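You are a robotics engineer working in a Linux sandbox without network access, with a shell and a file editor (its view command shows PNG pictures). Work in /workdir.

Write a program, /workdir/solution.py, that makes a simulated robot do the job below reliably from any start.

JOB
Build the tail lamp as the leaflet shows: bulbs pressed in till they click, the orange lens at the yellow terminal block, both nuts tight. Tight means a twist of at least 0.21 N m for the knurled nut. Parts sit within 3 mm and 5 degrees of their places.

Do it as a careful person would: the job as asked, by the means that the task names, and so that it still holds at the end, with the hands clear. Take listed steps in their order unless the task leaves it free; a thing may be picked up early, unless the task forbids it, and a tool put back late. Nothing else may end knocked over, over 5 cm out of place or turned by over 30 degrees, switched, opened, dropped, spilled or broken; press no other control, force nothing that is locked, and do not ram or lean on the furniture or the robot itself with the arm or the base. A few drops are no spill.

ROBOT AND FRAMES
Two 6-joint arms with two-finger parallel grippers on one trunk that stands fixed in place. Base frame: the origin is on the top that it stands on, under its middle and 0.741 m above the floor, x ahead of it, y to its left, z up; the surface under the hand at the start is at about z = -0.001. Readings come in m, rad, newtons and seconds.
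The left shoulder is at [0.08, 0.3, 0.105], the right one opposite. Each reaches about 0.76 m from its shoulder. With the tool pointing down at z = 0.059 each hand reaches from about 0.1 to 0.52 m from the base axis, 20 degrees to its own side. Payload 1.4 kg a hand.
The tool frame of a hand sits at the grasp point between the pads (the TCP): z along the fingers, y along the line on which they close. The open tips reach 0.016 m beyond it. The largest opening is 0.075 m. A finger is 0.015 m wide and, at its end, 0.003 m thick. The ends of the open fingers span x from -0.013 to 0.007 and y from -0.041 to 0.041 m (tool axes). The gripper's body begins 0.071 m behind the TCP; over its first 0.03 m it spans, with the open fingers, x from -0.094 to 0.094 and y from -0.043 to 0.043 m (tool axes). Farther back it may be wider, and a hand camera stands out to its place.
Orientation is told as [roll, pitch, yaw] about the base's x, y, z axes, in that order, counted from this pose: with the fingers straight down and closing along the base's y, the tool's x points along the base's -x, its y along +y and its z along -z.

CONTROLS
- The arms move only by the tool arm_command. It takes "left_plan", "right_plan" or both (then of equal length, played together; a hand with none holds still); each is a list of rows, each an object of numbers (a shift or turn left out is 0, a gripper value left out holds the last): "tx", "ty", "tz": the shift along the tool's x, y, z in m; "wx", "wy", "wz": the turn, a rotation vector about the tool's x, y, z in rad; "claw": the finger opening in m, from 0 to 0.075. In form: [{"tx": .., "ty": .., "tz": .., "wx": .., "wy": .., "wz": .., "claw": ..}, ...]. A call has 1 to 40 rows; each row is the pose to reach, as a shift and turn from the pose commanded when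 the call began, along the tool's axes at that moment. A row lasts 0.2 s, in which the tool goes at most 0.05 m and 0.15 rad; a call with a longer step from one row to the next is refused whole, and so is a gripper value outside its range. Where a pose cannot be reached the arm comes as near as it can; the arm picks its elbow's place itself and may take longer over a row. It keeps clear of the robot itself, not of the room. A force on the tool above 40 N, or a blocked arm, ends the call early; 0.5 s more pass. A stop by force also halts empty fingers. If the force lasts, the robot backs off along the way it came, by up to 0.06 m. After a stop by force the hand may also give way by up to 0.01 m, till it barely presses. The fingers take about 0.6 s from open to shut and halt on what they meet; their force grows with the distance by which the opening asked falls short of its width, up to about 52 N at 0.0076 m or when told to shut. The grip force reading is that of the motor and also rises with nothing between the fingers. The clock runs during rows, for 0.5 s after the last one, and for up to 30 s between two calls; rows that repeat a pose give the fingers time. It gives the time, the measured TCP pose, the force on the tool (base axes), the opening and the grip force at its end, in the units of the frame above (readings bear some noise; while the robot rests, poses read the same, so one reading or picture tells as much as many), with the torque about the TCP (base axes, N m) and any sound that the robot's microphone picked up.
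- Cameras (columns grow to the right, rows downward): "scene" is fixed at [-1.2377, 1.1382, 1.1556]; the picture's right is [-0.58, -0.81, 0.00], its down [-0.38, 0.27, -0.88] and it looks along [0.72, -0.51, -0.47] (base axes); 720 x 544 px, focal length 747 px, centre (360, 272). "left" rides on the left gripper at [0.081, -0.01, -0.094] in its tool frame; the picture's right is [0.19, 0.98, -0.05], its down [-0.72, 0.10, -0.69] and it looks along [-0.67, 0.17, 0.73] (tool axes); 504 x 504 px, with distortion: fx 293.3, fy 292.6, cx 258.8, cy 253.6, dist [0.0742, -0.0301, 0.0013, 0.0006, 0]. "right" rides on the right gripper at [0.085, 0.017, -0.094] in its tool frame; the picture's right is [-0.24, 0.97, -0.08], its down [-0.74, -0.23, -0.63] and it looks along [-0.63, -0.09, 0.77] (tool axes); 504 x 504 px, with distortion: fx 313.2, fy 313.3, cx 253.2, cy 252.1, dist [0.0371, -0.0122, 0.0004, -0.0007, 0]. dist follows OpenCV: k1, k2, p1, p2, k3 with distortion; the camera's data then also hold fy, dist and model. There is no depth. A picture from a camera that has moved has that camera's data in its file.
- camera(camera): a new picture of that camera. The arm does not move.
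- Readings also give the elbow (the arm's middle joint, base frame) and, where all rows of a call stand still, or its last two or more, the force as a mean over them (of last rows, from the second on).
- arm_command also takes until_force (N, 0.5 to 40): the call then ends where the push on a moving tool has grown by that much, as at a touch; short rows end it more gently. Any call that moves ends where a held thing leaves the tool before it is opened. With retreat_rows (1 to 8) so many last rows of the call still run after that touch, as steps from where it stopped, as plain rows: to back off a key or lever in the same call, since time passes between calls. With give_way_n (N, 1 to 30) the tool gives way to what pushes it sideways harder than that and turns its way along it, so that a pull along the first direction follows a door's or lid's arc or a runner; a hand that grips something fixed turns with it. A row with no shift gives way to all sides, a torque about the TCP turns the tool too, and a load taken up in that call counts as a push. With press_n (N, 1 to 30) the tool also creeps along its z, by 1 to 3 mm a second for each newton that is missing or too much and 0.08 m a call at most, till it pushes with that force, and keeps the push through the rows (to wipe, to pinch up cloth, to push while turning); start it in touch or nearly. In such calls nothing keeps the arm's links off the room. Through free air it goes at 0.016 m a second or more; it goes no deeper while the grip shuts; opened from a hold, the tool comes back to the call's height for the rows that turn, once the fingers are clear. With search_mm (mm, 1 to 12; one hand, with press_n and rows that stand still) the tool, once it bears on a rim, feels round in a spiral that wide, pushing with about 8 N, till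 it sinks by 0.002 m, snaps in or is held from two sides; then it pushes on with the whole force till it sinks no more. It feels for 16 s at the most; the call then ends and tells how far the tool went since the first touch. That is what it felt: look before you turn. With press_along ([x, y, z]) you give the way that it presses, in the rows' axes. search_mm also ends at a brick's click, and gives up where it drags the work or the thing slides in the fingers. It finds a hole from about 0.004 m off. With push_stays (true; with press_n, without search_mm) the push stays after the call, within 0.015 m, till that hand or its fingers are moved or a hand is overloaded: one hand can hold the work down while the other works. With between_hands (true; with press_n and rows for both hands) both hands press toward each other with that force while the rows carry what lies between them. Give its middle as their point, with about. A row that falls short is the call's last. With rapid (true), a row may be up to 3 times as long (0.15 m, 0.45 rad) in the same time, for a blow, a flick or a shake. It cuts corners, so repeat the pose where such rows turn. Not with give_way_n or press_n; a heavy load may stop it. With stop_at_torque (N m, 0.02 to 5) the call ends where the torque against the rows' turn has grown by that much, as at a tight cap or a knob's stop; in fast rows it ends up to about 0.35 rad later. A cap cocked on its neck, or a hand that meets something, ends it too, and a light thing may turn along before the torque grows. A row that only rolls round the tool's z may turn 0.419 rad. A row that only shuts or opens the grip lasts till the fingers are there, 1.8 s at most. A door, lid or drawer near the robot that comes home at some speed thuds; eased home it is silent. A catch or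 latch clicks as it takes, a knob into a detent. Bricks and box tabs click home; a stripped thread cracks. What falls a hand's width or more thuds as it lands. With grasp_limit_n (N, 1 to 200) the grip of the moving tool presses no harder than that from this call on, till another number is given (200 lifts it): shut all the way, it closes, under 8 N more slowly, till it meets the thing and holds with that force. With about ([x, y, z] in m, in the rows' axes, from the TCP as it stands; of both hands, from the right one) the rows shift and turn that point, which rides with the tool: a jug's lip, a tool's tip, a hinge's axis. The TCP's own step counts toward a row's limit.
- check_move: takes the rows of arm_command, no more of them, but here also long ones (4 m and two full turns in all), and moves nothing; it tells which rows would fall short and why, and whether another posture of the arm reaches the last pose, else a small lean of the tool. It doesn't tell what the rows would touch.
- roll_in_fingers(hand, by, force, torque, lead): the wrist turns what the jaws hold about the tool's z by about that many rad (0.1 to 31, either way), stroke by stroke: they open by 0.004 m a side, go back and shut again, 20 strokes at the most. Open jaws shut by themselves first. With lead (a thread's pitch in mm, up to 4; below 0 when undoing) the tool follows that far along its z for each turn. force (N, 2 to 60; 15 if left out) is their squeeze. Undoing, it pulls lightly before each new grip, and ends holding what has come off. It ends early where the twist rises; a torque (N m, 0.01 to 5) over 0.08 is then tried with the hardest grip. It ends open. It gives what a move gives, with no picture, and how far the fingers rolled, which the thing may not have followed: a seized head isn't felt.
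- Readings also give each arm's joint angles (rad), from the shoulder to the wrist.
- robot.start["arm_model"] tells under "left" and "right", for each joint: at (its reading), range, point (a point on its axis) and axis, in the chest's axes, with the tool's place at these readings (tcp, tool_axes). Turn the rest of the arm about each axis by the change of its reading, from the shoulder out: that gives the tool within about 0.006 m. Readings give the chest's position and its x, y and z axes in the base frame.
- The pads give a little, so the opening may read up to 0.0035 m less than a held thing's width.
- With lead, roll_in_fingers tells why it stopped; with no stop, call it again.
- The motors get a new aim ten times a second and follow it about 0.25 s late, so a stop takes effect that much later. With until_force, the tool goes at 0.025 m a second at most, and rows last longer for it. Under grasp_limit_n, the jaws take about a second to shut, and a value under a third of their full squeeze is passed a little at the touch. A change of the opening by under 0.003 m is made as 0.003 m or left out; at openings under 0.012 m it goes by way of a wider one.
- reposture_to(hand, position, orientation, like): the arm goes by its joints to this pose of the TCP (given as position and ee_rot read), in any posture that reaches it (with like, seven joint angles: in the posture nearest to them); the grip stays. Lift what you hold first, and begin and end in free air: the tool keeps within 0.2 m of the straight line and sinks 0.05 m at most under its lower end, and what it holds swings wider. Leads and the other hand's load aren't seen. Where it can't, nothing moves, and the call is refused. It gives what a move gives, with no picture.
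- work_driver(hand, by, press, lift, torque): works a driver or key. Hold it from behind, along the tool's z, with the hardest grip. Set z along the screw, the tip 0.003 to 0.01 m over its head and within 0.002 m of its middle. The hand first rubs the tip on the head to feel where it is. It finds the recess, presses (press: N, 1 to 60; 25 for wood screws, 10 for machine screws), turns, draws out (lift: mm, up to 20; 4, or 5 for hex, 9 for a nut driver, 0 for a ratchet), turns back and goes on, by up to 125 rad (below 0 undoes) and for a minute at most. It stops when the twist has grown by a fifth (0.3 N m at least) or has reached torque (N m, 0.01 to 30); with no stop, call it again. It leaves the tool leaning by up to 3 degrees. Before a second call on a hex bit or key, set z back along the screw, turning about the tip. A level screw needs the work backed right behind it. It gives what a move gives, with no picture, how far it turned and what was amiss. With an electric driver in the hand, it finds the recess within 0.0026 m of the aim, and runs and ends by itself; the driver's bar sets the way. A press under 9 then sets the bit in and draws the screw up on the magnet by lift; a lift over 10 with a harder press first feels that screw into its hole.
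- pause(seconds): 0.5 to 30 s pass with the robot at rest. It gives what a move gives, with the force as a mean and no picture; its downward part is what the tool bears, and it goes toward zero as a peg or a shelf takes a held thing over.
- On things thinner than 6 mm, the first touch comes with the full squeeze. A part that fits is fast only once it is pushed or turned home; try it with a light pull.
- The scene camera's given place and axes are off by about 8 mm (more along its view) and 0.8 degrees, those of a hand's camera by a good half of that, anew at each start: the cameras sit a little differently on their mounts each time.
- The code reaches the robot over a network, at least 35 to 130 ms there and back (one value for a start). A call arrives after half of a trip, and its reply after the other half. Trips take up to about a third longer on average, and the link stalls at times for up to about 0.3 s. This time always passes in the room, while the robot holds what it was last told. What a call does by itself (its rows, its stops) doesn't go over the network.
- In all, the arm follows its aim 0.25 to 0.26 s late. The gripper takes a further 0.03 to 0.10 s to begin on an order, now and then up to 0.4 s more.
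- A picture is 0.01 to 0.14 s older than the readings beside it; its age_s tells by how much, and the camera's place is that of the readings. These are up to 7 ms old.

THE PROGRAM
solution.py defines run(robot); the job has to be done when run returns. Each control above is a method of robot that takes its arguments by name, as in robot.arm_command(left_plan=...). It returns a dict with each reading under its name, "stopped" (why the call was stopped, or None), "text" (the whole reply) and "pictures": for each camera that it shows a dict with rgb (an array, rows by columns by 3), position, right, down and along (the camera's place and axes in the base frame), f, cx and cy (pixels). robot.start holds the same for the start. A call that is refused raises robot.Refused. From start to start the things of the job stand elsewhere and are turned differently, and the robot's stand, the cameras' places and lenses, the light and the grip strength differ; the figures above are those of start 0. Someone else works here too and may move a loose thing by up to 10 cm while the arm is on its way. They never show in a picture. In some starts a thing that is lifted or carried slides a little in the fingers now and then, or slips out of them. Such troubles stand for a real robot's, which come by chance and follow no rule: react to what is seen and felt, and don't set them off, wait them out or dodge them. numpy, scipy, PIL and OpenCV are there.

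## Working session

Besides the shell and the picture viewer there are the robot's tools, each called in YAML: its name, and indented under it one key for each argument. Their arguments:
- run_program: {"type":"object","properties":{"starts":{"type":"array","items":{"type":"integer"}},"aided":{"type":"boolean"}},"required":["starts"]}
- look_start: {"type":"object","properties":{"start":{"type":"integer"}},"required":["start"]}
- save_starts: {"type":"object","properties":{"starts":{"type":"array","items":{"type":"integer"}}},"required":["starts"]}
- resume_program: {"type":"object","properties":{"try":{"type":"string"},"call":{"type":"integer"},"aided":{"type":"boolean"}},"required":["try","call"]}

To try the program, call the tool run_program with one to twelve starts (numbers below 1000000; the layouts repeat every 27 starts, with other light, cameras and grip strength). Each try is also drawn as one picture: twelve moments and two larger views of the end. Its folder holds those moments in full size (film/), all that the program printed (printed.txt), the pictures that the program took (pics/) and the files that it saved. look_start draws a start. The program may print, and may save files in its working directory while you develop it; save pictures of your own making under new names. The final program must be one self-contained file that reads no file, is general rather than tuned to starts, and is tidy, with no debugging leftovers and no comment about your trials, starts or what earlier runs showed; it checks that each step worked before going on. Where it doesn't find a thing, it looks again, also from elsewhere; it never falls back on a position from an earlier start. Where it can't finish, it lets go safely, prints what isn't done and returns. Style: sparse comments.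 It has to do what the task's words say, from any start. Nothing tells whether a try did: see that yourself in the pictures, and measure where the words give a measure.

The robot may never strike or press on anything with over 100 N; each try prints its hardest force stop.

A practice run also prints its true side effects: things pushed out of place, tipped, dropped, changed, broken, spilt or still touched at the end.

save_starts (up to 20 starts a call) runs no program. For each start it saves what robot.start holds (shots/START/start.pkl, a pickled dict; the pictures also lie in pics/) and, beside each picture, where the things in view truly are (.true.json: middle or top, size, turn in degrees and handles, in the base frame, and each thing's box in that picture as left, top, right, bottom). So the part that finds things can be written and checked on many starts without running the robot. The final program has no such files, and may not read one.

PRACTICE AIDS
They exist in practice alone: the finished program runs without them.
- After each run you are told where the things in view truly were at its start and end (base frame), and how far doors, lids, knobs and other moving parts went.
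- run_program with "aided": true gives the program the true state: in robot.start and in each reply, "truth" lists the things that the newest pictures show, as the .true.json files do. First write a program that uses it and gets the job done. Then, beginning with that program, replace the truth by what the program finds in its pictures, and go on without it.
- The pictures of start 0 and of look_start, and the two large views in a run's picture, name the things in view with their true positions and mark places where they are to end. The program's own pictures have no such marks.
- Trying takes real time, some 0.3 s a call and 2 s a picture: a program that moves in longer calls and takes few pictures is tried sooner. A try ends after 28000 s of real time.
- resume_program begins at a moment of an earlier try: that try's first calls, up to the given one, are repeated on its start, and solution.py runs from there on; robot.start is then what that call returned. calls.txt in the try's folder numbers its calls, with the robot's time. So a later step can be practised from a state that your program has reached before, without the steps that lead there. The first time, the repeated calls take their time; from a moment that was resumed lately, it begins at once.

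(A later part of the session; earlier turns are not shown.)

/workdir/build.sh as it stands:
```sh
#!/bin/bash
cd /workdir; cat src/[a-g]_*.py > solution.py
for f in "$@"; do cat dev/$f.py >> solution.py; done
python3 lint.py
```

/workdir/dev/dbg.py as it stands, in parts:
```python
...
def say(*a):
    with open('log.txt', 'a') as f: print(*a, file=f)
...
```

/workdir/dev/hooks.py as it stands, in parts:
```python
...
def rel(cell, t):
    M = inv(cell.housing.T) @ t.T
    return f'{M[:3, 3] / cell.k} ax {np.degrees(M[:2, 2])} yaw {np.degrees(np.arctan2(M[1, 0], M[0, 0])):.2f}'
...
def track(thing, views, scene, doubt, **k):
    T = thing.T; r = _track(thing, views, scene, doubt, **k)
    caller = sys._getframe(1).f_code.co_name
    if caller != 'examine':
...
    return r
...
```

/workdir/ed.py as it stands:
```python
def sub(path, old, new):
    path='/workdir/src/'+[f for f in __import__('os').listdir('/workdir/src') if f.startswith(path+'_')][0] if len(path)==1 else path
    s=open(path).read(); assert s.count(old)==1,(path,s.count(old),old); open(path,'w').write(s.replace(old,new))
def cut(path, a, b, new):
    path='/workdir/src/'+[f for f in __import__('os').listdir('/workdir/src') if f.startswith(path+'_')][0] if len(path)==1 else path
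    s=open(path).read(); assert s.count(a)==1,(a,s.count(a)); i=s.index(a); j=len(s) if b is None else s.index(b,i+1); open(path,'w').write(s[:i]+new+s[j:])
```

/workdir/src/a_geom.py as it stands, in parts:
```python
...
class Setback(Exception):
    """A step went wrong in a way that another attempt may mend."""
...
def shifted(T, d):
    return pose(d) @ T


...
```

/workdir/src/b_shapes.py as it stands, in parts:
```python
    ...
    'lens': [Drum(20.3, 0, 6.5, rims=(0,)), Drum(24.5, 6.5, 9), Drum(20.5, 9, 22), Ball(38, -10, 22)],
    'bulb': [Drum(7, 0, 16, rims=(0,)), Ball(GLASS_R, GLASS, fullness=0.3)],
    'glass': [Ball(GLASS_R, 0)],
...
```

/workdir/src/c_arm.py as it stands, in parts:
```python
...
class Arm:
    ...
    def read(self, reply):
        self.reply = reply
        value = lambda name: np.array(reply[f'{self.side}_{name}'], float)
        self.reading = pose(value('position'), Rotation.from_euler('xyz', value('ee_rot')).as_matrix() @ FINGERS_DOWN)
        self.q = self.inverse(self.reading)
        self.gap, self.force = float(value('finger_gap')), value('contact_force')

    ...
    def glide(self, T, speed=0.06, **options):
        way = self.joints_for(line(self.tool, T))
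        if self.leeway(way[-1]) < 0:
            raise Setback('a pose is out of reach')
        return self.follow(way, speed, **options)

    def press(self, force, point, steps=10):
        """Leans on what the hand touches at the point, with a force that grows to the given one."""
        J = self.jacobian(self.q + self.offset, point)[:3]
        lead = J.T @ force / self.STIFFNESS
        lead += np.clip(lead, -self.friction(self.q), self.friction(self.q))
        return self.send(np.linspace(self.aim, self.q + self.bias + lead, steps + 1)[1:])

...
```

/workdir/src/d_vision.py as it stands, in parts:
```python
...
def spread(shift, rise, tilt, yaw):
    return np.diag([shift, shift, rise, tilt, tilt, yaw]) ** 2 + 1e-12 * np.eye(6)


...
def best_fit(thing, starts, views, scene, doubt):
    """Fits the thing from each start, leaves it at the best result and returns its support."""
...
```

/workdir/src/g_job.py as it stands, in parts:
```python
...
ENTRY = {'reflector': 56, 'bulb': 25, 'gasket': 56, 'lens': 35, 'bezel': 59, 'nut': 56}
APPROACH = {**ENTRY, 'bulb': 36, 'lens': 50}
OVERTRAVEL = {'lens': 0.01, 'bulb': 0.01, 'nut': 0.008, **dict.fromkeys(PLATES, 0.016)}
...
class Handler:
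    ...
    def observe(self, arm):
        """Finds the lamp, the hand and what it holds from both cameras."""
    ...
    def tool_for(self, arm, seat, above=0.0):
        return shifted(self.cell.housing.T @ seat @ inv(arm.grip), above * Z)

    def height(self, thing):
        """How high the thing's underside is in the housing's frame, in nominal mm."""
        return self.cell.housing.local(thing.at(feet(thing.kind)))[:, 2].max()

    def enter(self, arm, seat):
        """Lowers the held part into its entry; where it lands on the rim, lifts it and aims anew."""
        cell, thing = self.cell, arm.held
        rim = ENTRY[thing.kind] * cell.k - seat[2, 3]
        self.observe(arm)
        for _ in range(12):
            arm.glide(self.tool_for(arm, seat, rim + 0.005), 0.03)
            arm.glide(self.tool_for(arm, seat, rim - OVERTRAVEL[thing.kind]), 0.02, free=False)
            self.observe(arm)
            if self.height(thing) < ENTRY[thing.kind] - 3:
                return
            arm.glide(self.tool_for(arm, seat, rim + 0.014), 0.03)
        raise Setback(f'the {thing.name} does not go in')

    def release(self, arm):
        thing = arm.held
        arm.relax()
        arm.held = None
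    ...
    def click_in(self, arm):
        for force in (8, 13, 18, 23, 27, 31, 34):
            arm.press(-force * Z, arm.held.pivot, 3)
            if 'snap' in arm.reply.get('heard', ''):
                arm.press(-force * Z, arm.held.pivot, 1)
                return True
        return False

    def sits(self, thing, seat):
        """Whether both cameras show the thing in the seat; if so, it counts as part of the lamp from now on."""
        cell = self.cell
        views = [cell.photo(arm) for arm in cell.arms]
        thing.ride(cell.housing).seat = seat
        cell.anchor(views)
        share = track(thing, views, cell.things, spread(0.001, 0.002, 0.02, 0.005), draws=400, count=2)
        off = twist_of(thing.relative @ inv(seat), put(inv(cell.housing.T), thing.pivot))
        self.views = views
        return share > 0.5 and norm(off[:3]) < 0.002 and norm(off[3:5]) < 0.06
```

```bash
cd /workdir && cat dev/dbg.py dev/hooks.py dev/r_p4.py dev/r_p5.py dev/t27.py lint.py mont.py; ls runs | tail -20
```

```text
# ======== dev only
import pickle, time, os, sys, traceback
np.set_printoptions(suppress=True, linewidth=200, precision=2)
def overlay(view, things, scene, scale=2, crop=None):
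    im = cv2.resize(np.uint8(view.rgb[..., ::-1]), None, fx=scale, fy=scale, interpolation=cv2.INTER_CUBIC)
    im = (255 * (im / 255.) ** 0.8).astype(np.uint8)
    m = cv2.resize(view.free, None, fx=scale, fy=scale, interpolation=cv2.INTER_NEAREST)
    cv2.drawContours(im, cv2.findContours(m, cv2.RETR_LIST, cv2.CHAIN_APPROX_SIMPLE)[0], -1, (255, 255, 0), 1)
    for t in things:
        P, _ = outline(t, view, scene)
        col = {'housing': (0, 0, 255), 'board': (255, 0, 255), 'leaflet': (255, 0, 255)}.get(t.kind, (255, 60, 0) if t.reach < .05 else (0, 255, 0))
        for p in view.project(P): cv2.circle(im, tuple(np.round(((p + .5) * scale - .5) * 16).astype(int)), 16, col, -1, cv2.LINE_AA, 4)
    if crop is not None:
        c = np.clip(view.project(crop[0]), 0, 503) * scale
        im = cv2.getRectSubPix(im, (crop[1], crop[1]), (float(c[0]), float(c[1])))
    return im
def _vget(self):
    d = dict(self.__dict__); d['maps'] = {}; d['distances'] = None; d.pop('image'); d['free'] = np.packbits(d['free']); return d
def _vset(self, d):
    self.__dict__.update(d); self.image = cv2.GaussianBlur(self.rgb.astype(np.float32), (0, 0), 0.7); self.free = np.unpackbits(self.free).reshape(self.rgb.shape[:2])
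View.__getstate__, View.__setstate__ = _vget, _vset
class _P(pickle.Pickler):
    def persistent_id(self, o):
        if o is self.robot: return 'robot'
        if isinstance(o, type) and globals().get(o.__name__) is o and o.__module__ == View.__module__: return 'cls:' + o.__name__
class _U(pickle.Unpickler):
    def persistent_load(self, k): return self.robot if k == 'robot' else globals()[k[4:]]
def dump(obj, robot, name):
    with open(name, 'wb') as f:
        p = _P(f); p.robot = robot; p.dump(obj)
def load(name, robot=None):
    with open(name, 'rb') as f:
        u = _U(f); u.robot = robot; return u.load()
def say(*a):
    with open('log.txt', 'a') as f: print(*a, file=f)
def _tset(self, d):
    if 'T' in d: d['relative'] = d.pop('T'); d['carrier'] = None
    self.seat = None; self.__dict__.update(d); self.shape = SHAPES[self.kind]
Thing.__setstate__ = _tset
class Spy:
    def __init__(self, robot, n=0):
        self.r, self.n, self.start, self.Refused, self.log, self.truth = robot, n, robot.start, robot.Refused, [], {}
    def __getattr__(self, name):
        f = getattr(self.r, name)
        def call(**k):
            self.n += 1
            r = f(**k)
            for t in r.get('truth', []): self.truth[t['name']] = t
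            if name == 'check_move':
                if 'fall short' in r['text']: say(self.n, 'CHECK', r['text'][:260])
            elif name != 'camera':
                self.log.append((self.n, name, k, {a: b for a, b in r.items() if a not in ('pictures', 'truth')}))
                odd = {a: b for a, b in r.items() if not a.startswith(('left_', 'right_', 'chest', 'time', 'text', 'pictures', 'truth')) and 'joints allow' not in a and b}
                if odd: say(self.n, name, odd)
            return r
        return call
SHOT = [0]
def snap(cell, views, things, tag, point=None, scale=2):
    ims = [overlay(v, things, cell.things, scale, None if point is None else (point, 800)) for v in views]
    SHOT[0] += 1; cv2.imwrite(f'o{cell.robot.n:04d}_{tag.replace(" ", "_")}.jpg', np.hstack(ims))
def rel(cell, t):
    M = inv(cell.housing.T) @ t.T
    return f'{M[:3, 3] / cell.k} ax {np.degrees(M[:2, 2])} yaw {np.degrees(np.arctan2(M[1, 0], M[0, 0])):.2f}'
def _wrap(cls, name, after):
    f = getattr(cls, name)
    def g(self, *a, **k):
        r = f(self, *a, **k); after(self, r, *a, **k); return r
    setattr(cls, name, g)
def _obs(self, views, arm):
    c, t = self.cell, arm.held
    dump((c, views, t, arm), c.robot, f'd{c.robot.n:04d}_obs.pkl')
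    say(c.robot.n, 'observe', t.name, rel(c, t), 'sup', np.array([support(x, [v], c.things) for x in (t, c.housing) for v in views]).ravel(), 'trim', twist_of(arm.trim, arm.tool[:3, 3]) * 1e3, 'grip', arm.grip[:3, 3] * 1e3, np.degrees(turn_of(arm.grip[:3, :3] @ FINGERS_DOWN)), 'H', c.housing.T[:2, 3] * 1e3)
    snap(c, views, c.lamp + [t], 'obs_' + t.name, *((None, 2) if t.kind in PLATES else (t.T[:3, 3], 3)))
_wrap(Handler, 'observe', _obs)
_settle = Arm.settle
def settle(self, T, points, tol, *a, **k):
    n, e = self.robot.n, self.error(T, points, tol); r = _settle(self, T, points, tol, *a, **k)
    say(self.robot.n, '  settle', self.side, f'{e:.1f} -> {self.error(T, points, tol):.1f} in', self.robot.n - n, ((put(T, points) - put(self.tool, points)) * 1e3).ravel()); return r
Arm.settle = settle
_track = track
def track(thing, views, scene, doubt, **k):
    T = thing.T; r = _track(thing, views, scene, doubt, **k)
    caller = sys._getframe(1).f_code.co_name
    if caller != 'examine':
        if caller != 'check_hold' or r < 0.65: say('  track', caller, thing.name, f'{r:.2f} credit {credit(thing, views, scene) if thing.name in MARKS else 0:.2f}', twist_of(thing.T @ inv(T), thing.pivot) * 1e3)
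        if caller != 'check_hold' or r < 0.65: snap(CELL[0], views, [thing], caller + '_' + thing.name)
    return r
CELL = [None]
def save(cell, tag, *more):
    dump((cell, cell.robot.n, cell.robot.start, more), cell.robot, f'ck_{tag}.pkl'); say('CHECKPOINT', tag, cell.robot.n)
def restore(robot, run, tag):
    spy = Spy(robot)
    cell, spy.n, spy.start, more = load(f'/workdir/runs/{run}_start{os.getcwd().split("start")[-1].split("_")[0]}/ck_{tag}.pkl', spy)
    CELL[0] = cell
    return (cell, *more)
def begin(robot):
    cell = CELL[0] = Cell(Spy(robot)); cal = Calibration(cell); cal.run()
    Survey(cell).run([v for v, *_ in cal.sightings])
    say([t.name for t in cell.things]); save(cell, 'survey')
    return cell
def holes(cell, t):
    M = inv(cell.housing.T) @ t.T
    P = put(M, np.outer(STUDS, X) * cell.k) / cell.k
    P = P[np.argsort(P[:, 0])]
    return f'{(P - np.outer(STUDS, X) - 55.9 * Z).ravel()} roll {np.degrees(M[1, 2]):.1f}'
def seat_of(cell, t, x): return pose(np.array([x, 0, SEAT[t.kind]]) * cell.k)
def _sits(self, r, t, seat):
    c = self.cell; say(c.robot.n, 'SITS', r, t.name, rel(c, t)); dump((c, self.views, t, None), c.robot, f'd{c.robot.n:04d}_sits.pkl')
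_wrap(Handler, 'sits', _sits)
def do_part(cell, name, x):
    H = Handler(cell); arm = cell.right if name in PLATES else cell.left
    cell.park(cell.other(arm))
    t = max([t for t in cell.things if t.name == name and t.carrier is None], key=lambda t: t.axis[2]); seat = seat_of(cell, t, x); say('PART', name, t.axis)
    for i in range(3):
        T = t.T
        try: H.grasp(arm, t, cell.housing.T @ seat, name == 'nut'); H.lift(arm); break
        except Setback as e: say('SETBACK', e); arm.held = None; t.T = T
    seat = H.bring(arm, seat); save(cell, f'{name}{x}_over', seat); H.enter(arm, seat)
    if name == 'bulb':
        if arm.tool[2, 2] > -0.93:
            H.release(arm); t.T = shifted(cell.housing.T @ seat, 0.002 * Z); H.grasp(arm, t, t.T)
        say('CLICK', H.click_in(arm))
    else: arm.glide(H.tool_for(arm, seat, -0.003), 0.02, free=False); H.observe(arm)
    H.release(arm); H.sits(t, seat); save(cell, f'{name}{x}')
def wiggle(arm, radius, n=24):
    i = np.arange(1, n + 1); r = radius * np.interp(i, (0, 2, n - 6, n - 2, n), (0, 0.4, 1, 1, 0)); a = i * 2 * np.pi / 7
    arm.send(arm.inverse(pose(r[:, None] * np.c_[np.cos(a), np.sin(a), 0 * a]) @ arm.forward(arm.aim)))
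def run(robot):
    cell, seat = restore(robot, '024', 'bulb-56_over'); H = Handler(cell); arm = cell.left; k = cell.k; robot = cell.robot
    t = arm.held; seat = shifted(seat, -SPARE * Z)
    for p in cell.lamp:
        if p.seat is not None: p.relative = p.seat = shifted(p.seat, -SPARE * Z)
    seat = H.bring(arm, seat); rim = 25 * k - seat[2, 3]
    try:
      for i, (d, r) in enumerate([(6, 4), (6, 8), (10, 6), (10, 10)] * 3):
        off = pose(bearing(i * 2.4, np.pi / 2) * 0.0015)
        H.observe(arm)
        arm.glide(off @ H.tool_for(arm, seat, rim + .007), 0.03)
        arm.glide(off @ H.tool_for(arm, seat, rim - d * MM), 0.02, free=False)
        H.observe(arm); say('TRIAL', d, r, '   ->', rel(cell, t), arm.force)
        wiggle(arm, r * MM)
        H.observe(arm); say('TRIAL   wig ->', rel(cell, t), cell.housing.T[:2, 3] * 1e3, np.degrees(arm.grip[:2, 2]), put(inv(arm.tool), t.pivot) * 1e3)
        arm.glide(shifted(arm.tool, .02 * Z), 0.03)
    except Exception: say(traceback.format_exc())
def run(robot):
    cell = begin(robot); H = Handler(cell); k = cell.k
    try:
        for name, x in [('reflector', 0), ('bulb', -56), ('bulb', 0), ('bulb', 56), ('gasket', 0), ('orange lens', -56), ('red lens', 0), ('white lens', 56), ('bezel', 0), ('nut', 112)]:
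            do_part(cell, name, x)
    except Exception: say(traceback.format_exc())
    pickle.dump(cell.robot.log, open('calls.pkl', 'wb'))
import sys; sys.path.insert(0,'/workdir')
import subprocess; subprocess.run(['bash','-c','cat src/[a-g]_*.py dev/dbg.py dev/hooks.py > /tmp/lib.py'],cwd='/workdir'); sys.path.insert(0,'/tmp')
from lib import *
np.set_printoptions(suppress=True,linewidth=220,precision=1,floatmode='fixed',sign=' ')
def history(runs, side, ck):
    class R: pass
    r=R(); cell,n,r.start,_=load(ck,r)
    arm=Arm(r,side); C=arm.reading.copy(); out=[]
    log=[]
    for run,upto in runs: log+=[e for e in pickle.load(open(f'/workdir/runs/{run}/calls.pkl','rb')) if e[0]<=upto]
    for n,name,k,rep in log:
        if side+'_plan' not in k: continue
        rows=np.array([[row.get(a,0) for a in ('tx','ty','tz','wx','wy','wz')] for row in k[side+'_plan']])
        Cs=C@pose(rows[:,:3],turn(rows[:,3:])); C=Cs[-1]
        arm.read(rep); out.append((n,Cs,arm.q.copy(),np.r_[arm.force,rep[side+'_moment']],rep))
    return arm,out
if __name__=='__main__':
    arm,out=history([('015_start5',97),('019_start5',999)],'right','/workdir/runs/015_start5/ck_survey.pkl')
    q0=None
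    for n,Cs,q,w,rep in out:
        if n>90:
            a=arm.inverse(Cs); J=arm.jacobian(q,arm.forward(q)[:3,3])
            f=lambda v:' '.join(f'{x:4.0f}' for x in v)
            print(n,f'{len(Cs):2d}','dq',f((q-q0)*1e3),'| last',f((a[-1]-a[max(-4,-len(a))])*1e3),'| lag',f((a[-1]-q)*1e3),'| xyz',(Cs[-1]-arm.forward(q))[:3,3]*1e3,'| tau',f(J.T@w*100))
        q0=q
import dis,builtins,sys,re
src=open('/workdir/solution.py').read(); code=compile(src,'solution.py','exec'); g={'__name__':'x'}; exec(code,g)
def walk(c):
    for i in dis.get_instructions(c):
        if i.opname=='LOAD_GLOBAL' and i.argval not in g and not hasattr(builtins,i.argval): print('UNDEFINED',i.argval,'in',c.co_name)
    for k in c.co_consts:
        if hasattr(k,'co_code'): walk(k)
walk(code)
known=set(re.findall(r'def (\w+)',src))|{m for l in src.split('\n') if '=' in l for m in re.findall(r'\.(\w+)',l.rsplit(' = ',1)[0])}|set(re.findall(r'^    ([A-Z_]+|pivot) =',src,re.M))
for o,a in set(re.findall(r'\b(self|cell|arm|H|handler|survey|thing|view)\.(\w+)',src)):
    if a not in known: print('ATTR?',o,a)
if len(sys.argv)>1:
    for n in set(re.findall(r'def (\w+)',src))|{n for n in g if n.isupper()}:
        if len(re.findall(r'\b'+n+r'\b',src))<2: print('UNUSED',n)
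    for i,l in enumerate(src.split('\n')):
        if len(l)>120: print('LONG',i+1,len(l))
import sys,cv2,numpy as np
def mont(files,out,cols,scale=1.0,label=True):
    ims=[]
    for f in files:
        im=cv2.imread(f) if isinstance(f,str) else f
        im=cv2.resize(im,None,fx=scale,fy=scale,interpolation=cv2.INTER_AREA if scale<1 else cv2.INTER_CUBIC)
        if label and isinstance(f,str): cv2.putText(im,'/'.join(f.split('/')[-3:]).replace('pics/','').replace('.png',''),(3,14),0,0.45,(0,255,255),1)
        ims.append(im)
    h=max(i.shape[0] for i in ims);w=max(i.shape[1] for i in ims)
    rows=(len(ims)+cols-1)//cols
    M=np.zeros((rows*h,cols*w,3),np.uint8)
    for k,i in enumerate(ims): M[k//cols*h:k//cols*h+i.shape[0],k%cols*w:k%cols*w+i.shape[1]]=i
    cv2.imwrite(out,M)
if __name__=='__main__':
    mont(sys.argv[4:],sys.argv[1],int(sys.argv[2]),float(sys.argv[3]))
015_start0
015_start12
015_start5
015_start7
016_start5
017_start5
018_start7
019_start5
020_start5
021_start5
022_start0
022_start12
022_start5
023_start0
023_start12
023_start5
024_start0
024_start12
024_start5
025_start12
```

```bash
cd /workdir && ls runs/025_start12 && ./lg 025 12 40 220; python3 mont.py v/m.jpg 2 0.5 $(ls runs/025_start12/o*_obs_bulb.jpg | head -6)
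```

```text
d0148_obs.pkl
d0152_obs.pkl
d0155_obs.pkl
d0158_obs.pkl
d0162_obs.pkl
d0165_obs.pkl
d0168_obs.pkl
d0172_obs.pkl
d0175_obs.pkl
d0178_obs.pkl
d0182_obs.pkl
d0185_obs.pkl
log.txt
o0148_obs_bulb.jpg
o0148_observe_bulb.jpg
o0152_obs_bulb.jpg
o0152_observe_bulb.jpg
o0155_obs_bulb.jpg
o0155_observe_bulb.jpg
o0158_obs_bulb.jpg
o0158_observe_bulb.jpg
o0162_obs_bulb.jpg
o0162_observe_bulb.jpg
o0165_obs_bulb.jpg
o0165_observe_bulb.jpg
o0168_obs_bulb.jpg
o0168_observe_bulb.jpg
o0172_obs_bulb.jpg
o0172_observe_bulb.jpg
o0175_obs_bulb.jpg
o0175_observe_bulb.jpg
o0178_obs_bulb.jpg
o0178_observe_bulb.jpg
o0182_obs_bulb.jpg
o0182_observe_bulb.jpg
o0185_obs_bulb.jpg
o0185_observe_bulb.jpg
pics
printed.txt
solution.py
 track observe bulb 0.77 credit 0.70 [ -0.06 -0.44 0.6 15.16 17.68 -57.56]
148 observe bulb [-57.34 -1. 47.94] ax [1.62 1.16] yaw 155.42 sup [ 0.66 37. 0.79 38. 0.68 40. 0.74 40. ] trim [-0.86 0.14 -0.45 -0.84 3.13 0.27] grip [-0.73 -0.28 38.55] [-0.22 -0.09 -7.18] H [250.66 251.57]
 track observe bulb 0.77 credit 0.77 [ 0.62 0.94 -2.14 84.16 94.96 -41.31]
152 observe bulb [-59.51 0.08 18.38] ax [6.74 0.68] yaw 139.26 sup [ 0.7 23. 0.68 13. 0.76 25. 0.72 28. ] trim [-1.08 0.1 -0.26 -1.01 2.82 -2.03] grip [-3.16 1.92 38.45] [-4.9 -4.94 -0.02] H [250.59 251.52]
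TRIAL 6 4 -> [-59.51 0.08 18.38] ax [6.74 0.68] yaw 139.26 [ 0.3 -0.3 1. ]
 track observe bulb 0.73 credit 0.73 [ 0.16 1.2 -1.56 403.74 138.54 24.88]
155 observe bulb [-66.85 -2.18 16.96] ax [21.56 4.53] yaw 128.19 sup [ 0.72 21. 0.66 14. 0.79 24. 0.76 28. ] trim [-0.98 -0.08 -0.33 -1.8 2.82 -0.58] grip [-7.21 7.74 36.38] [-18.78 -13.03 9.19] H [250.61 251.68]
TRIAL wig -> [-66.85 -2.18 16.96] ax [21.56 4.53] yaw 128.19 [250.61 251.68] [ 14.11 -17.18] [-0.55 -0.37 11.47]
 track observe bulb 0.69 credit 0.69 [ 0.13 -0.12 -0.02 5.34 6.83 -7.36]
158 observe bulb [-57.06 -0.3 31.99] ax [-0.53 0.83] yaw 128.54 sup [ 0.62 36. 0.66 31. 0.72 21. 0.81 28. ] trim [-0.8 0.19 -0.34 -1.17 1.12 0.07] grip [-0.68 -0.4 38.5 ] [ 0.07 0.22 11. ] H [250.67 251.63]
 track observe bulb 0.72 credit 0.46 [ -0.07 -0.46 0.73 -3.98 7.04 -14.89]
162 observe bulb [-46.08 -4.12 20.44] ax [-25.56 8.32] yaw 131.10 sup [ 0.77 26. 0.61 18. 0.48 37. 0.8 28. ] trim [-0.84 0.27 -0.34 -0.42 1.73 0.79] grip [10.71 -1.06 37.05] [ 7.95 27.13 23.09] H [250.58 251.69]
TRIAL 6 8 -> [-46.08 -4.12 20.44] ax [-25.56 8.32] yaw 131.10 [0.2 0.4 1. ]
 track observe bulb 0.73 credit 0.41 [ -0.19 -0.48 0.85 -4. 35.17 -19.16]
165 observe bulb [-46.62 -4.74 19.07] ax [-26.27 11.01] yaw 130.72 sup [ 0.79 25. 0.55 16. 0.42 38. 0.76 28. ] trim [-0.71 -0. -0.5 -1.12 1.6 0.28] grip [11.43 0.14 36.46] [ 6.08 28.97 23.71] H [250.56 251.79]
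TRIAL wig -> [-46.62 -4.74 19.07] ax [-26.27 11.01] yaw 130.72 [250.56 251.79] [-28.11 -0.13] [-1.84 0.07 12.91]
 track observe bulb 0.77 credit 0.77 [ -0.01 -0.51 0.96 -0.63 -0.83 -17.85]
168 observe bulb [-57.1 -1.5 34.38] ax [-0.61 0.09] yaw 133.09 sup [ 0.79 35. 0.67 39. 0.47 46. 0.73 28. ] trim [-0.69 0.71 -0.46 0.76 0.99 2.26] grip [-1.03 -0.37 39.13] [ 0.67 -0.02 24.88] H [250.59 251.73]
 track observe bulb 0.76 credit 0.76 [ 0.06 -0.88 0.51 353.24 0.84 -17.58]
172 observe bulb [-52.96 0.6 24.85] ax [-3.18 0.82] yaw 145.48 sup [ 0.71 24. 0.71 24. 0.4 49. 0.76 28. ] trim [-1.15 0.1 0.13 -0.4 2.56 -0.5 ] grip [ 0.47 -0.38 39.15] [ 0.86 2.93 25.83] H [250.49 251.76]
TRIAL 10 6 -> [-52.96 0.6 24.85] ax [-3.18 0.82] yaw 145.48 [ 1.3 0.5 11. ]
 track observe bulb 0.74 credit 0.72 [ 0.08 -0.31 0.49 -4.2 -2.28 -5.81]
175 observe bulb [-53.09 0.58 24.58] ax [-4.02 0.98] yaw 144.67 sup [ 0.75 24. 0.62 23. 0.41 50. 0.72 28. ] trim [-1.05 0.4 0.25 0.19 2.82 -0.3 ] grip [ 0.33 -0.11 39.34] [ 0.41 3.26 26.56] H [250.44 251.56]
TRIAL wig -> [-53.09 0.58 24.58] ax [-4.02 0.98] yaw 144.67 [250.44 251.56] [-3.23 -0.34] [-1.19 -0.27 12.35]
 track observe bulb 0.83 credit 0.63 [ 0.27 -0.87 1.28 8. 1.59 -24.94]
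178 observe bulb [-54.3 1.44 43.68] ax [-0.56 0.71] yaw 150.72 sup [ 0.79 35. 0.78 36. 0.38 45. 0.57 39. ] trim [-0.51 0.48 0.07 -0.56 1.35 2.03] grip [-0.68 -0.1 38.41] [-0.63 -0.08 20.62] H [250.43 251.55]
 track observe bulb 0.67 credit 0.60 [ 0.13 1.31 -2.46 101.87 54.49 71.55]
182 observe bulb [-60.79 -1.26 15.22] ax [7.37 3.72] yaw 146.78 sup [ 0.7 23. 0.54 19. 0.36 48. 0.75 28. ] trim [-0.75 0.08 -0.34 -0.01 2.53 -1.02] grip [-4.23 2.35 38.96] [-6.73 -5.56 20.22] H [250.54 251.67]
TRIAL 10 10 -> [-60.79 -1.26 15.22] ax [7.37 3.72] yaw 146.78 [ 0.6 0. -0.1]
 track observe bulb 0.67 credit 0.67 [ 0.07 -0.35 0.26 159.36 98.21 -8.12]
185 observe bulb [-65.62 -5.9 15.86] ax [17.51 13.49] yaw 145.52 sup [ 0.72 21. 0.33 11. 0.45 49. 0.31 28. ] trim [-0.97 0.61 -0.25 1.75 3.5 0.16] grip [-8.58 7.86 37.47] [-20.16 -12.32 20.18] H [250.5 251.72]
TRIAL wig -> [-65.62 -5.9 15.86] ax [17.51 13.49] yaw 145.52 [250.5 251.72] [ 15.19 -17.07] [-1.41 -0.19 12.68]
```

View /workdir/v/m.jpg

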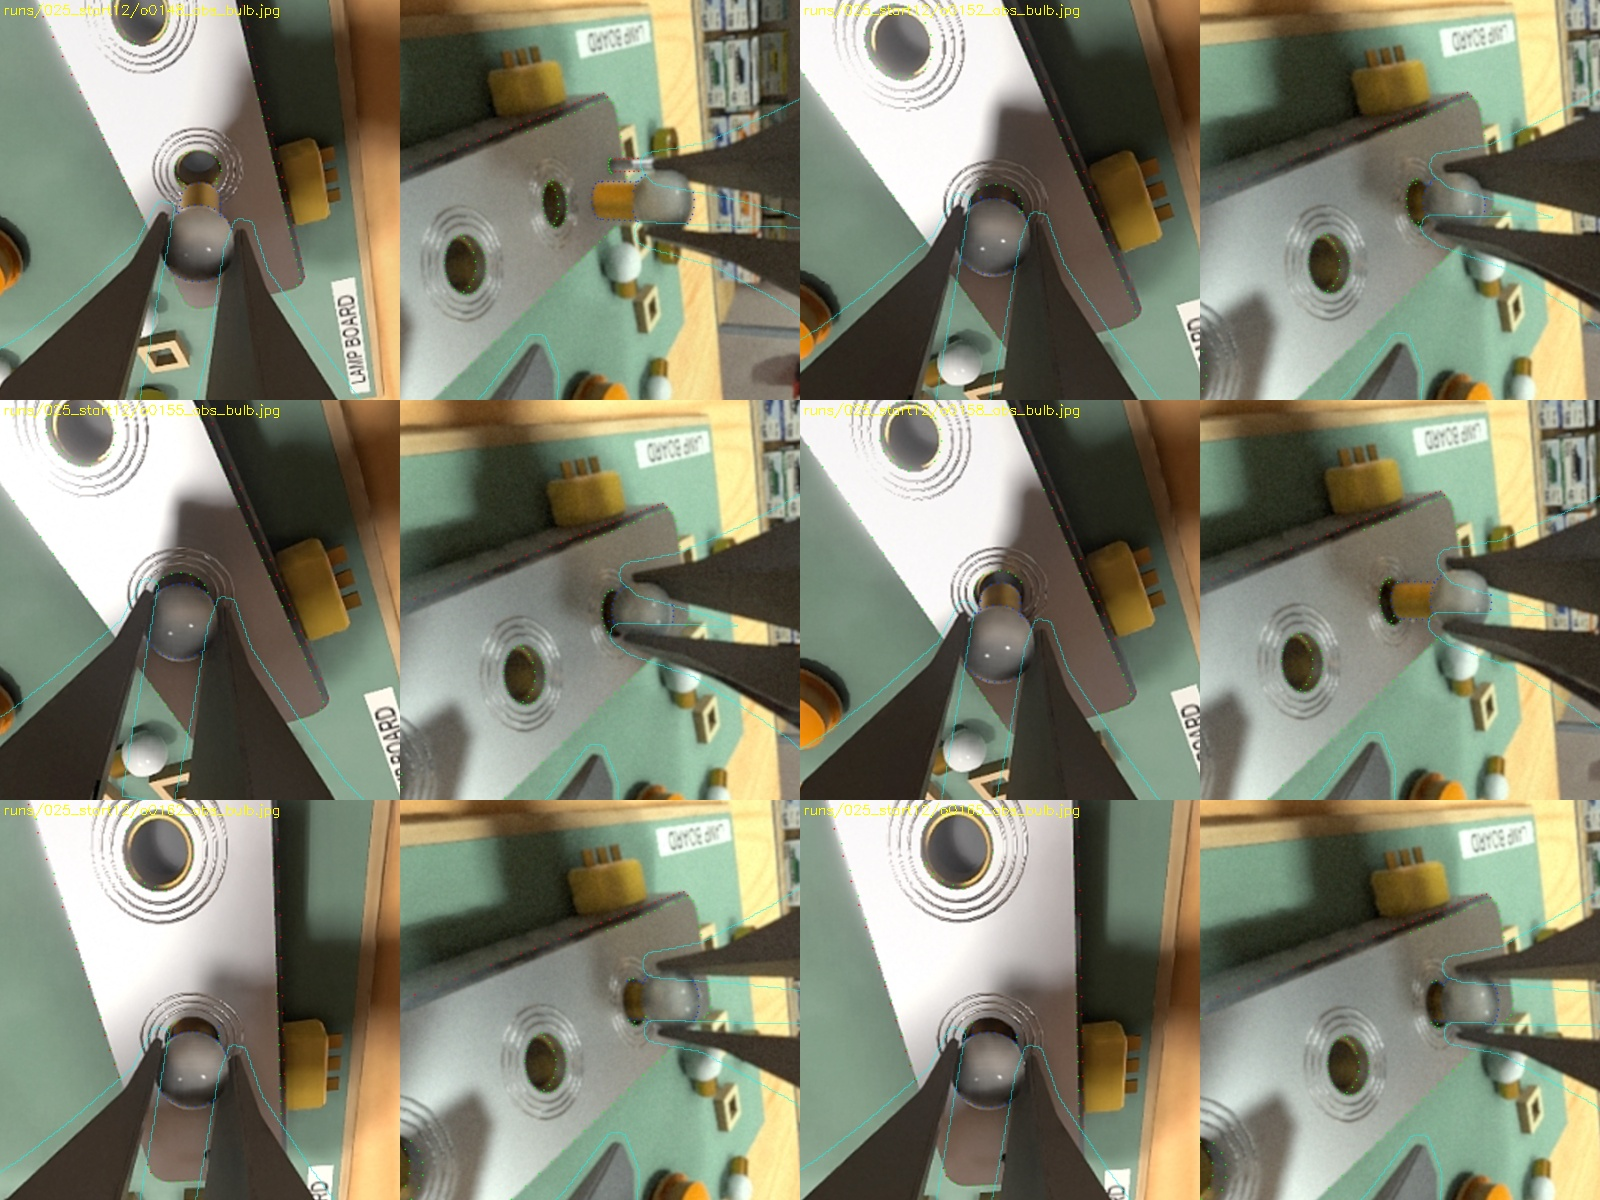

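View /workdir/start0/pics/000_scene.png

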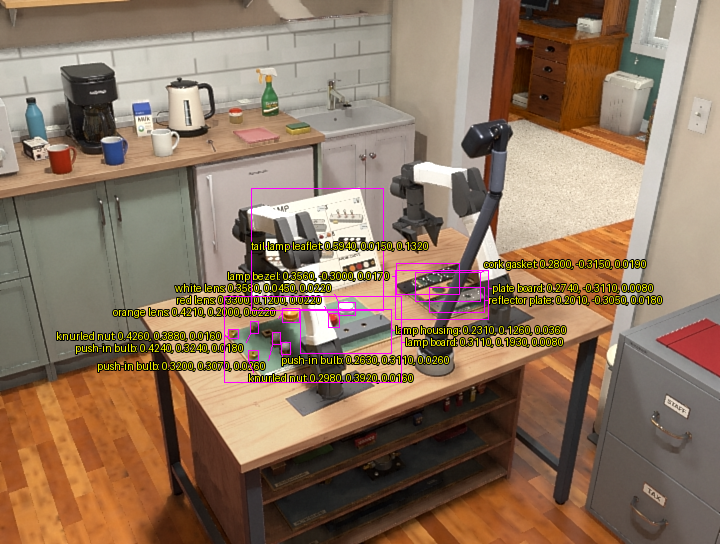

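```bash
cd /workdir && cat > /tmp/e.py <<'EOF'
import sys; sys.path.insert(0,'/workdir')
from ed import *
cut('g','''        self.observe(arm)
        for _ in range(12):''','''        raise Setback(f'the {thing.name} does not go in')''','''        for _ in range(12):
            self.observe(arm)
            arm.glide(self.tool_for(arm, seat, rim + 0.005), 0.03)
            arm.glide(self.tool_for(arm, seat, rim - OVERTRAVEL[thing.kind]), 0.02, free=False)
            if thing.kind == 'bulb':
                arm.press(-6 * Z, thing.pivot, 3)
            else:
                self.observe(arm)
            if self.height(thing) < ENTERED[thing.kind]:
                return
            arm.glide(self.tool_for(arm, seat, rim + 0.014), 0.03)
''')
sub('g','''APPROACH =''','''ENTERED = {'reflector': 53, 'bulb': 19, 'gasket': 53, 'lens': 32, 'bezel': 53, 'nut': 57}
APPROACH =''')
cut('g','''        share = track(thing, views, cell.things, spread(0.001, 0.002, 0.02, 0.005)''','''        off = twist_of''','''        doubt = spread(0.001, 0.002, 0.02, 0.005)
        if thing.kind == 'bulb':
            share = best_fit(thing, [shifted(thing.T, z * Z) for z in (0, 0.003)], views, cell.things, doubt)
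        else:
            share = track(thing, views, cell.things, doubt, draws=400, count=2)
''')
sub('b','fullness=0.3','fullness=0.2')
EOF
python3 /tmp/e.py && python3 - <<'EOF'
import re
s=open('/workdir/dev/hooks.py').read()
s=s.replace("say('CLICK', H.click_in(arm))","say('BEFORE', rel(cell, t), arm.force); say('CLICK', H.click_in(arm), rel(cell, t), arm.force)")
open('/workdir/dev/hooks.py','w').write(s)
EOF
./build.sh dbg hooks r_p5; python3 summ.py | head -30 | cut -c1-200
```

```text
 0 H231,126 L0.271 y-94 z0.007|p201,-305 g280,-315 b356,-300t7 O421,200 R330,120 W358,45 B263,311 B320,307 B424,324t80 N298,392 N426,388 
 1 H233,138 L0.279 y-88 z0.002|p252,-292 g325,-292 b403,-288 O349,30 R361,230 W324,120 B247,330 B305,332 B407,308t80 N323,371 N383,404 
 2 H223,158 L0.259 y-86 z0.001|p253,-277 g328,-272 b401,-274 O319,85 R354,175 W398,249 B229,337 B284,276t80 B418,317t57 N224,426 N291,377 
 3 H206,182 L0.258 y-90 z0.001|p201,-254 g285,-254 b365,-254 O323,121 R402,272 W330,197 B309,360t80 B393,322t78 N401,381 
 4 H269,203 L0.245 y-91 z0.002|p255,-236 g329,-241 b408,-240 O397,137 R452,295 W367,255 B353,332t80 B430,359t80 N330,428 N439,477 
 5 H282,136 L0.261 y-95 z0.008|p244,-298 g318,-302 b392,-312 R477,256 W396,111 B317,313 B350,325t80 B548,349t80 N322,423t10 N436,388 
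 6 H245,174 L0.269 y-92 z0.003|p227,-259 g311,-267 b394,-265 O358,157 R393,276 W344,74 B309,322t80 B423,357t80 N451,404 
 7 H250,168 L0.247 y-91 z0.0|p234,-270 g316,-272 b399,-273 O335,45 R456,286t16 W343,171 B322,337 B360,302t80 N403,439t10 
 8 H217,119 L0.251 y-90 z0.004|p207,-318 g291,-323 b372,-319 R427,229t15 W327,30 B225,316 B289,292 B338,323t80 N278,347 N428,349 
 9 H250,132 L0.247 y-89 z0.006|p250,-307 g335,-304 b411,-304 O342,69 R356,125 W348,189 B264,302 B335,283t80 B451,253t98 N291,357 N420,358 
10 H236,144 L0.243 y-93 z0.001|p209,-296 g284,-300 b371,-299 R444,265t15 W361,165 B262,309 B326,275t80 B451,351t80 N325,377 N388,381 
11 H245,147 L0.28 y-91 z0.007|p240,-283 g319,-286 b400,-286 O450,263 R375,69 W385,136 B281,377t80 B307,315t80 B414,343t80 N224,404 N330,394 
12 H251,252 L0.275 y-86 z0.0|p276,-179 g360,-172 b442,-169 O392,339 R366,238 W382,159 B327,404t80 B437,440t80 
13 H255,155 L0.28 y-87 z0.001|p283,-275 g362,-270 b440,-266 O343,187 R387,84 W430,241 B299,328t80 B321,394t80 B362,307t80 N242,425 N420,420 
14 H204,195 L0.258 y-84 z0.006|p251,-239 g326,-231 b402,-223 O301,204 R305,308 W317,97 B361,337t80 N286,415 
15 H267,124 L0.258 y-93 z0.003|p240,-311 g319,-317 b422,-317 O391,106 R377,4 W425,214 B294,300 B348,262t80 B525,231t80 N269,370 N355,343 
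16 H224,198 L0.247 y-84 z0.002|p262,-240 g343,-230 b442,-222 O355,306 R337,104 W339,228 B298,413t80 N364,499 
17 H215,231 L0.282 y-89 z-0.001|p226,-198 g305,-195 b380,-197 O395,328 W345,145 B298,455t80 B409,414t80 N237,473 
18 H216,155 L0.268 y-87 z0.005|p244,-277 g322,-275 b395,-269 O349,66 R361,228 W310,155 B246,337 B296,312t80 B366,343t80 N239,442 N395,419 
19 H253,116 L0.25 y-95 z0.006|p206,-320 g292,-330 b378,-334 O364,15 W413,183 B285,286 B343,259 B424,234t80 N280,359 N388,386 
20 H242,134 L0.275 y-96 z0.008|p199,-296 g281,-304 b363,-312 O342,-2 R387,115 W379,242 B256,332 B313,315 B437,342t80 N293,356 N356,380 
21 H273,103 L0.247 y-95 z0.003|p226,-333 g305,-344 b385,-348 O384,138 R450,194 W387,-6 B324,258 B369,300t80 B489,293t57 N358,386 N456,347 
22 H234,137 L0.271 y-90 z0.006|p230,-296 g313,-294 b397,-287 O353,126 R373,28 W374,226 B311,301 B396,353t80 N378,400 
23 H254,133 L0.274 y-95 z0.003|p217,-298 g294,-305 b375,-324 O329,48 R355,195 W456,269 B347,313 B443,344t80 N310,408 N394,363 
24 H247,165 L0.267 y-84 z0.005|p300,-265 g373,-258 b461,-244 O377,176 R420,298 W386,91 B235,389t80 B333,308t80 B377,406t80 
25 H245,174 L0.264 y-88 z0.006|p258,-260 g336,-258 b415,-256 O343,299 R341,50 W365,158 B313,357 B426,350t80 N264,412 N423,438 
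26 H272,146 L0.255 y-93 z0.001|p237,-290 g325,-293 b407,-300 O375,154 R458,220 W359,67 B295,343 B331,320 B411,271t80 N333,375 N432,386 
27 H231,126 L0.271 y-94 z0.007|p201,-305 g280,-315 b356,-300t7 O421,200 R330,120 W358,45 B263,311 B320,307 B424,324t80 N298,392 N426,388 
28 H233,138 L0.279 y-88 z0.002|p252,-292 g325,-292 b403,-288 O349,30 R361,230 W324,120 B305,332 B407,308t80 N323,371 N383,404 
29 H223,158 L0.259 y-86 z0.001|p253,-277 g328,-272 b401,-274 O319,85 R354,175 W398,249 B284,276t80 B418,317t57 N291,377 
```

run_program:
  starts: [1,12,20,26]

```text
start 1: the program ran to its end; ended at 219 s after 147 calls; force stops 0; side effects: tl bulb1 is still touched; picture: runs/026_start1/film.png
truly, at the start (base frame, m): lamp housing middle [0.233, 0.138, 0.031], turned -88.0 degrees; reflector plate middle [0.252, -0.292, 0.014], turned -88.0 degrees; cork gasket middle [0.325, -0.292, 0.015], turned 91.0 degrees; lamp bezel middle [0.403, -0.288, 0.013], turned 92.0 degrees; orange lens middle [0.349, 0.03, 0.016], turned -134.0 degrees; red lens middle [0.361, 0.23, 0.016], turned -75.0 degrees; white lens middle [0.324, 0.12, 0.016], turned -130.0 degrees; push-in bulb middle [0.247, 0.33, 0.021], turned -164.0 degrees; push-in bulb middle [0.305, 0.332, 0.021], turned -61.0 degrees; push-in bulb middle [0.407, 0.308, 0.012], turned 116.0 degrees; knurled nut middle [0.323, 0.371, 0.01], turned 153.0 degrees; knurled nut middle [0.383, 0.404, 0.01], turned -7.0 degrees; plate board middle [0.323, -0.29, 0.003], turned -88.0 degrees; lamp board middle [0.309, 0.215, 0.002], turned -88.0 degrees; tail lamp leaflet middle [0.602, -0.009, 0.126], turned -89.0 degrees
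truly, at the end (base frame, m): lamp housing middle [0.233, 0.138, 0.031], turned -88.0 degrees; reflector plate middle [0.241, 0.138, 0.029], turned 92.0 degrees; cork gasket middle [0.325, -0.292, 0.015], turned 91.0 degrees; lamp bezel middle [0.403, -0.288, 0.013], turned 92.0 degrees; orange lens middle [0.349, 0.03, 0.016], turned -134.0 degrees; red lens middle [0.361, 0.23, 0.016], turned -75.0 degrees; white lens middle [0.324, 0.12, 0.016], turned -130.0 degrees; push-in bulb middle [0.247, 0.33, 0.021], turned -164.0 degrees; push-in bulb middle [0.305, 0.332, 0.021], turned -61.0 degrees; push-in bulb middle [0.405, 0.307, 0.012], turned 171.0 degrees; knurled nut middle [0.323, 0.371, 0.01], turned 153.0 degrees; knurled nut middle [0.384, 0.404, 0.01], turned -7.0 degrees; lamp board middle [0.309, 0.215, 0.002], turned -88.0 degrees; plate board middle [0.323, -0.29, 0.003], turned -88.0 degrees; tail lamp leaflet middle [0.602, -0.009, 0.126], turned -89.0 degrees

start 12: the program ran to its end; ended at 214 s after 163 calls; force stops 0; side effects: tl reflector is still touched; picture: runs/026_start12/film.png
truly, at the start (base frame, m): lamp housing middle [0.251, 0.252, 0.029], turned -86.0 degrees; reflector plate middle [0.276, -0.179, 0.012], turned -86.0 degrees; cork gasket middle [0.36, -0.172, 0.013], turned 95.0 degrees; lamp bezel middle [0.442, -0.169, 0.01], turned 94.0 degrees; orange lens middle [0.392, 0.339, 0.015], turned -142.0 degrees; red lens middle [0.366, 0.238, 0.015], turned 126.0 degrees; white lens middle [0.382, 0.159, 0.015], turned 158.0 degrees; push-in bulb middle [0.327, 0.404, 0.011], turned 24.0 degrees; push-in bulb middle [0.437, 0.44, 0.011], turned 122.0 degrees; lamp board middle [0.323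, 0.33, 0.001], turned -86.0 degrees; plate board middle [0.354, -0.174, 0.001], turned -86.0 degrees; tail lamp leaflet middle [0.619, 0.156, 0.124], turned -84.0 degrees; pickup board middle [0.354, 0.093, -0.245], turned -85.0 degrees
truly, at the end (base frame, m): lamp housing middle [0.249, 0.286, 0.029], turned -86.0 degrees; reflector plate middle [0.263, 0.274, 0.088], turned -86.0 degrees; cork gasket middle [0.36, -0.172, 0.013], turned 95.0 degrees; lamp bezel middle [0.442, -0.169, 0.01], turned 94.0 degrees; orange lens middle [0.392, 0.342, 0.015], turned -142.0 degrees; red lens middle [0.365, 0.241, 0.015], turned 126.0 degrees; white lens middle [0.381, 0.162, 0.015], turned 158.0 degrees; push-in bulb middle [0.258, 0.445, 0.019], turned 171.0 degrees; push-in bulb middle [0.328, 0.404, 0.011], turned -30.0 degrees; push-in bulb middle [0.434, 0.442, 0.011], turned 176.0 degrees; knurled nut middle [0.267, 0.515, 0.009], turned 117.0 degrees; knurled nut middle [0.342, 0.5, 0.009], turned -96.0 degrees; lamp board middle [0.323, 0.333, 0.001], turned -87.0 degrees; tail lamp leaflet middle [0.619, 0.156, 0.124], turned -84.0 degrees; pickup board middle [0.354, 0.093, -0.245], turned -85.0 degrees; plate board middle [0.354, -0.174, 0.001], turned -86.0 degrees

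start 20: the program ran to its end; ended at 295 s after 218 calls; force stops 0; side effects: tl bulb2 is still touched; tl bulb1 is still touched; picture: runs/026_start20/film.png
truly, at the start (base frame, m): lamp housing middle [0.242, 0.134, 0.037], turned -96.0 degrees; reflector plate middle [0.199, -0.296, 0.019], turned -96.0 degrees; cork gasket middle [0.281, -0.304, 0.02], turned 84.0 degrees; lamp bezel middle [0.363, -0.312, 0.018], turned 84.0 degrees; orange lens middle [0.342, -0.002, 0.022], turned 134.0 degrees; red lens middle [0.387, 0.115, 0.022], turned -165.0 degrees; white lens middle [0.379, 0.242, 0.022], turned -64.0 degrees; push-in bulb middle [0.256, 0.332, 0.027], turned -29.0 degrees; push-in bulb middle [0.313, 0.315, 0.027], turned 104.0 degrees; push-in bulb middle [0.437, 0.342, 0.018], turned -97.0 degrees; knurled nut middle [0.293, 0.356, 0.016], turned -95.0 degrees; knurled nut middle [0.356, 0.38, 0.016], turned 112.0 degrees; lamp board middle [0.325, 0.199, 0.008], turned -96.0 degrees; plate board middle [0.276, -0.303, 0.008], turned -96.0 degrees; tail lamp leaflet middle [0.596, 0.011, 0.132], turned -93.0 degrees
truly, at the end (base frame, m): lamp housing middle [0.242, 0.133, 0.036], turned -96.0 degrees; reflector plate middle [0.25, 0.132, 0.035], turned -96.0 degrees; cork gasket middle [0.281, -0.304, 0.02], turned 84.0 degrees; lamp bezel middle [0.363, -0.312, 0.018], turned 84.0 degrees; orange lens middle [0.342, -0.002, 0.022], turned 134.0 degrees; red lens middle [0.387, 0.114, 0.022], turned -165.0 degrees; white lens middle [0.379, 0.242, 0.022], turned -64.0 degrees; push-in bulb middle [0.25, 0.133, 0.039], turned 82.0 degrees; push-in bulb middle [0.246, 0.072, 0.042], turned -145.0 degrees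; knurled nut middle [0.293, 0.356, 0.016], turned -95.0 degrees; lamp board middle [0.325, 0.199, 0.008], turned -96.0 degrees; plate board middle [0.276, -0.303, 0.008], turned -96.0 degrees; tail lamp leaflet middle [0.596, 0.011, 0.132], turned -93.0 degrees

start 26: the program ran to its end; ended at 280 s after 189 calls; force stops 0; side effects: none; picture: runs/026_start26/film.png
truly, at the start (base frame, m): lamp housing middle [0.272, 0.146, 0.027], turned -93.0 degrees; reflector plate middle [0.237, -0.29, 0.012], turned -93.0 degrees; cork gasket middle [0.325, -0.293, 0.013], turned 90.0 degrees; lamp bezel middle [0.407, -0.3, 0.012], turned 87.0 degrees; orange lens middle [0.375, 0.154, 0.014], turned -170.0 degrees; red lens middle [0.458, 0.22, 0.014], turned 37.0 degrees; white lens middle [0.359, 0.067, 0.014], turned -75.0 degrees; push-in bulb middle [0.295, 0.343, 0.018], turned -124.0 degrees; push-in bulb middle [0.331, 0.32, 0.018], turned -71.0 degrees; push-in bulb middle [0.411, 0.271, 0.01], turned 90.0 degrees; knurled nut middle [0.333, 0.375, 0.008], turned -42.0 degrees; knurled nut middle [0.432, 0.386, 0.008], turned 51.0 degrees; plate board middle [0.317, -0.295, 0.002], turned -93.0 degrees; lamp board middle [0.347, 0.21, 0.001], turned -93.0 degrees; tail lamp leaflet middle [0.623, -0.039, 0.125], turned -92.0 degrees
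truly, at the end (base frame, m): lamp housing middle [0.272, 0.146, 0.027], turned -93.0 degrees; reflector plate middle [0.279, 0.145, 0.026], turned -93.0 degrees; cork gasket middle [0.325, -0.293, 0.013], turned 90.0 degrees; lamp bezel middle [0.407, -0.3, 0.012], turned 87.0 degrees; orange lens middle [0.375, 0.154, 0.014], turned -170.0 degrees; red lens middle [0.458, 0.22, 0.014], turned 37.0 degrees; white lens middle [0.359, 0.067, 0.014], turned -75.0 degrees; push-in bulb middle [0.283, 0.2, 0.03], turned -115.0 degrees; push-in bulb middle [0.415, 0.271, 0.011], turned 24.0 degrees; knurled nut middle [0.333, 0.375, 0.008], turned -42.0 degrees; knurled nut middle [0.432, 0.386, 0.008], turned 51.0 degrees; lamp board middle [0.347, 0.21, 0.001], turned -93.0 degrees; plate board middle [0.317, -0.295, 0.002], turned -93.0 degrees; tail lamp leaflet middle [0.623, -0.039, 0.125], turned -92.0 degrees
```

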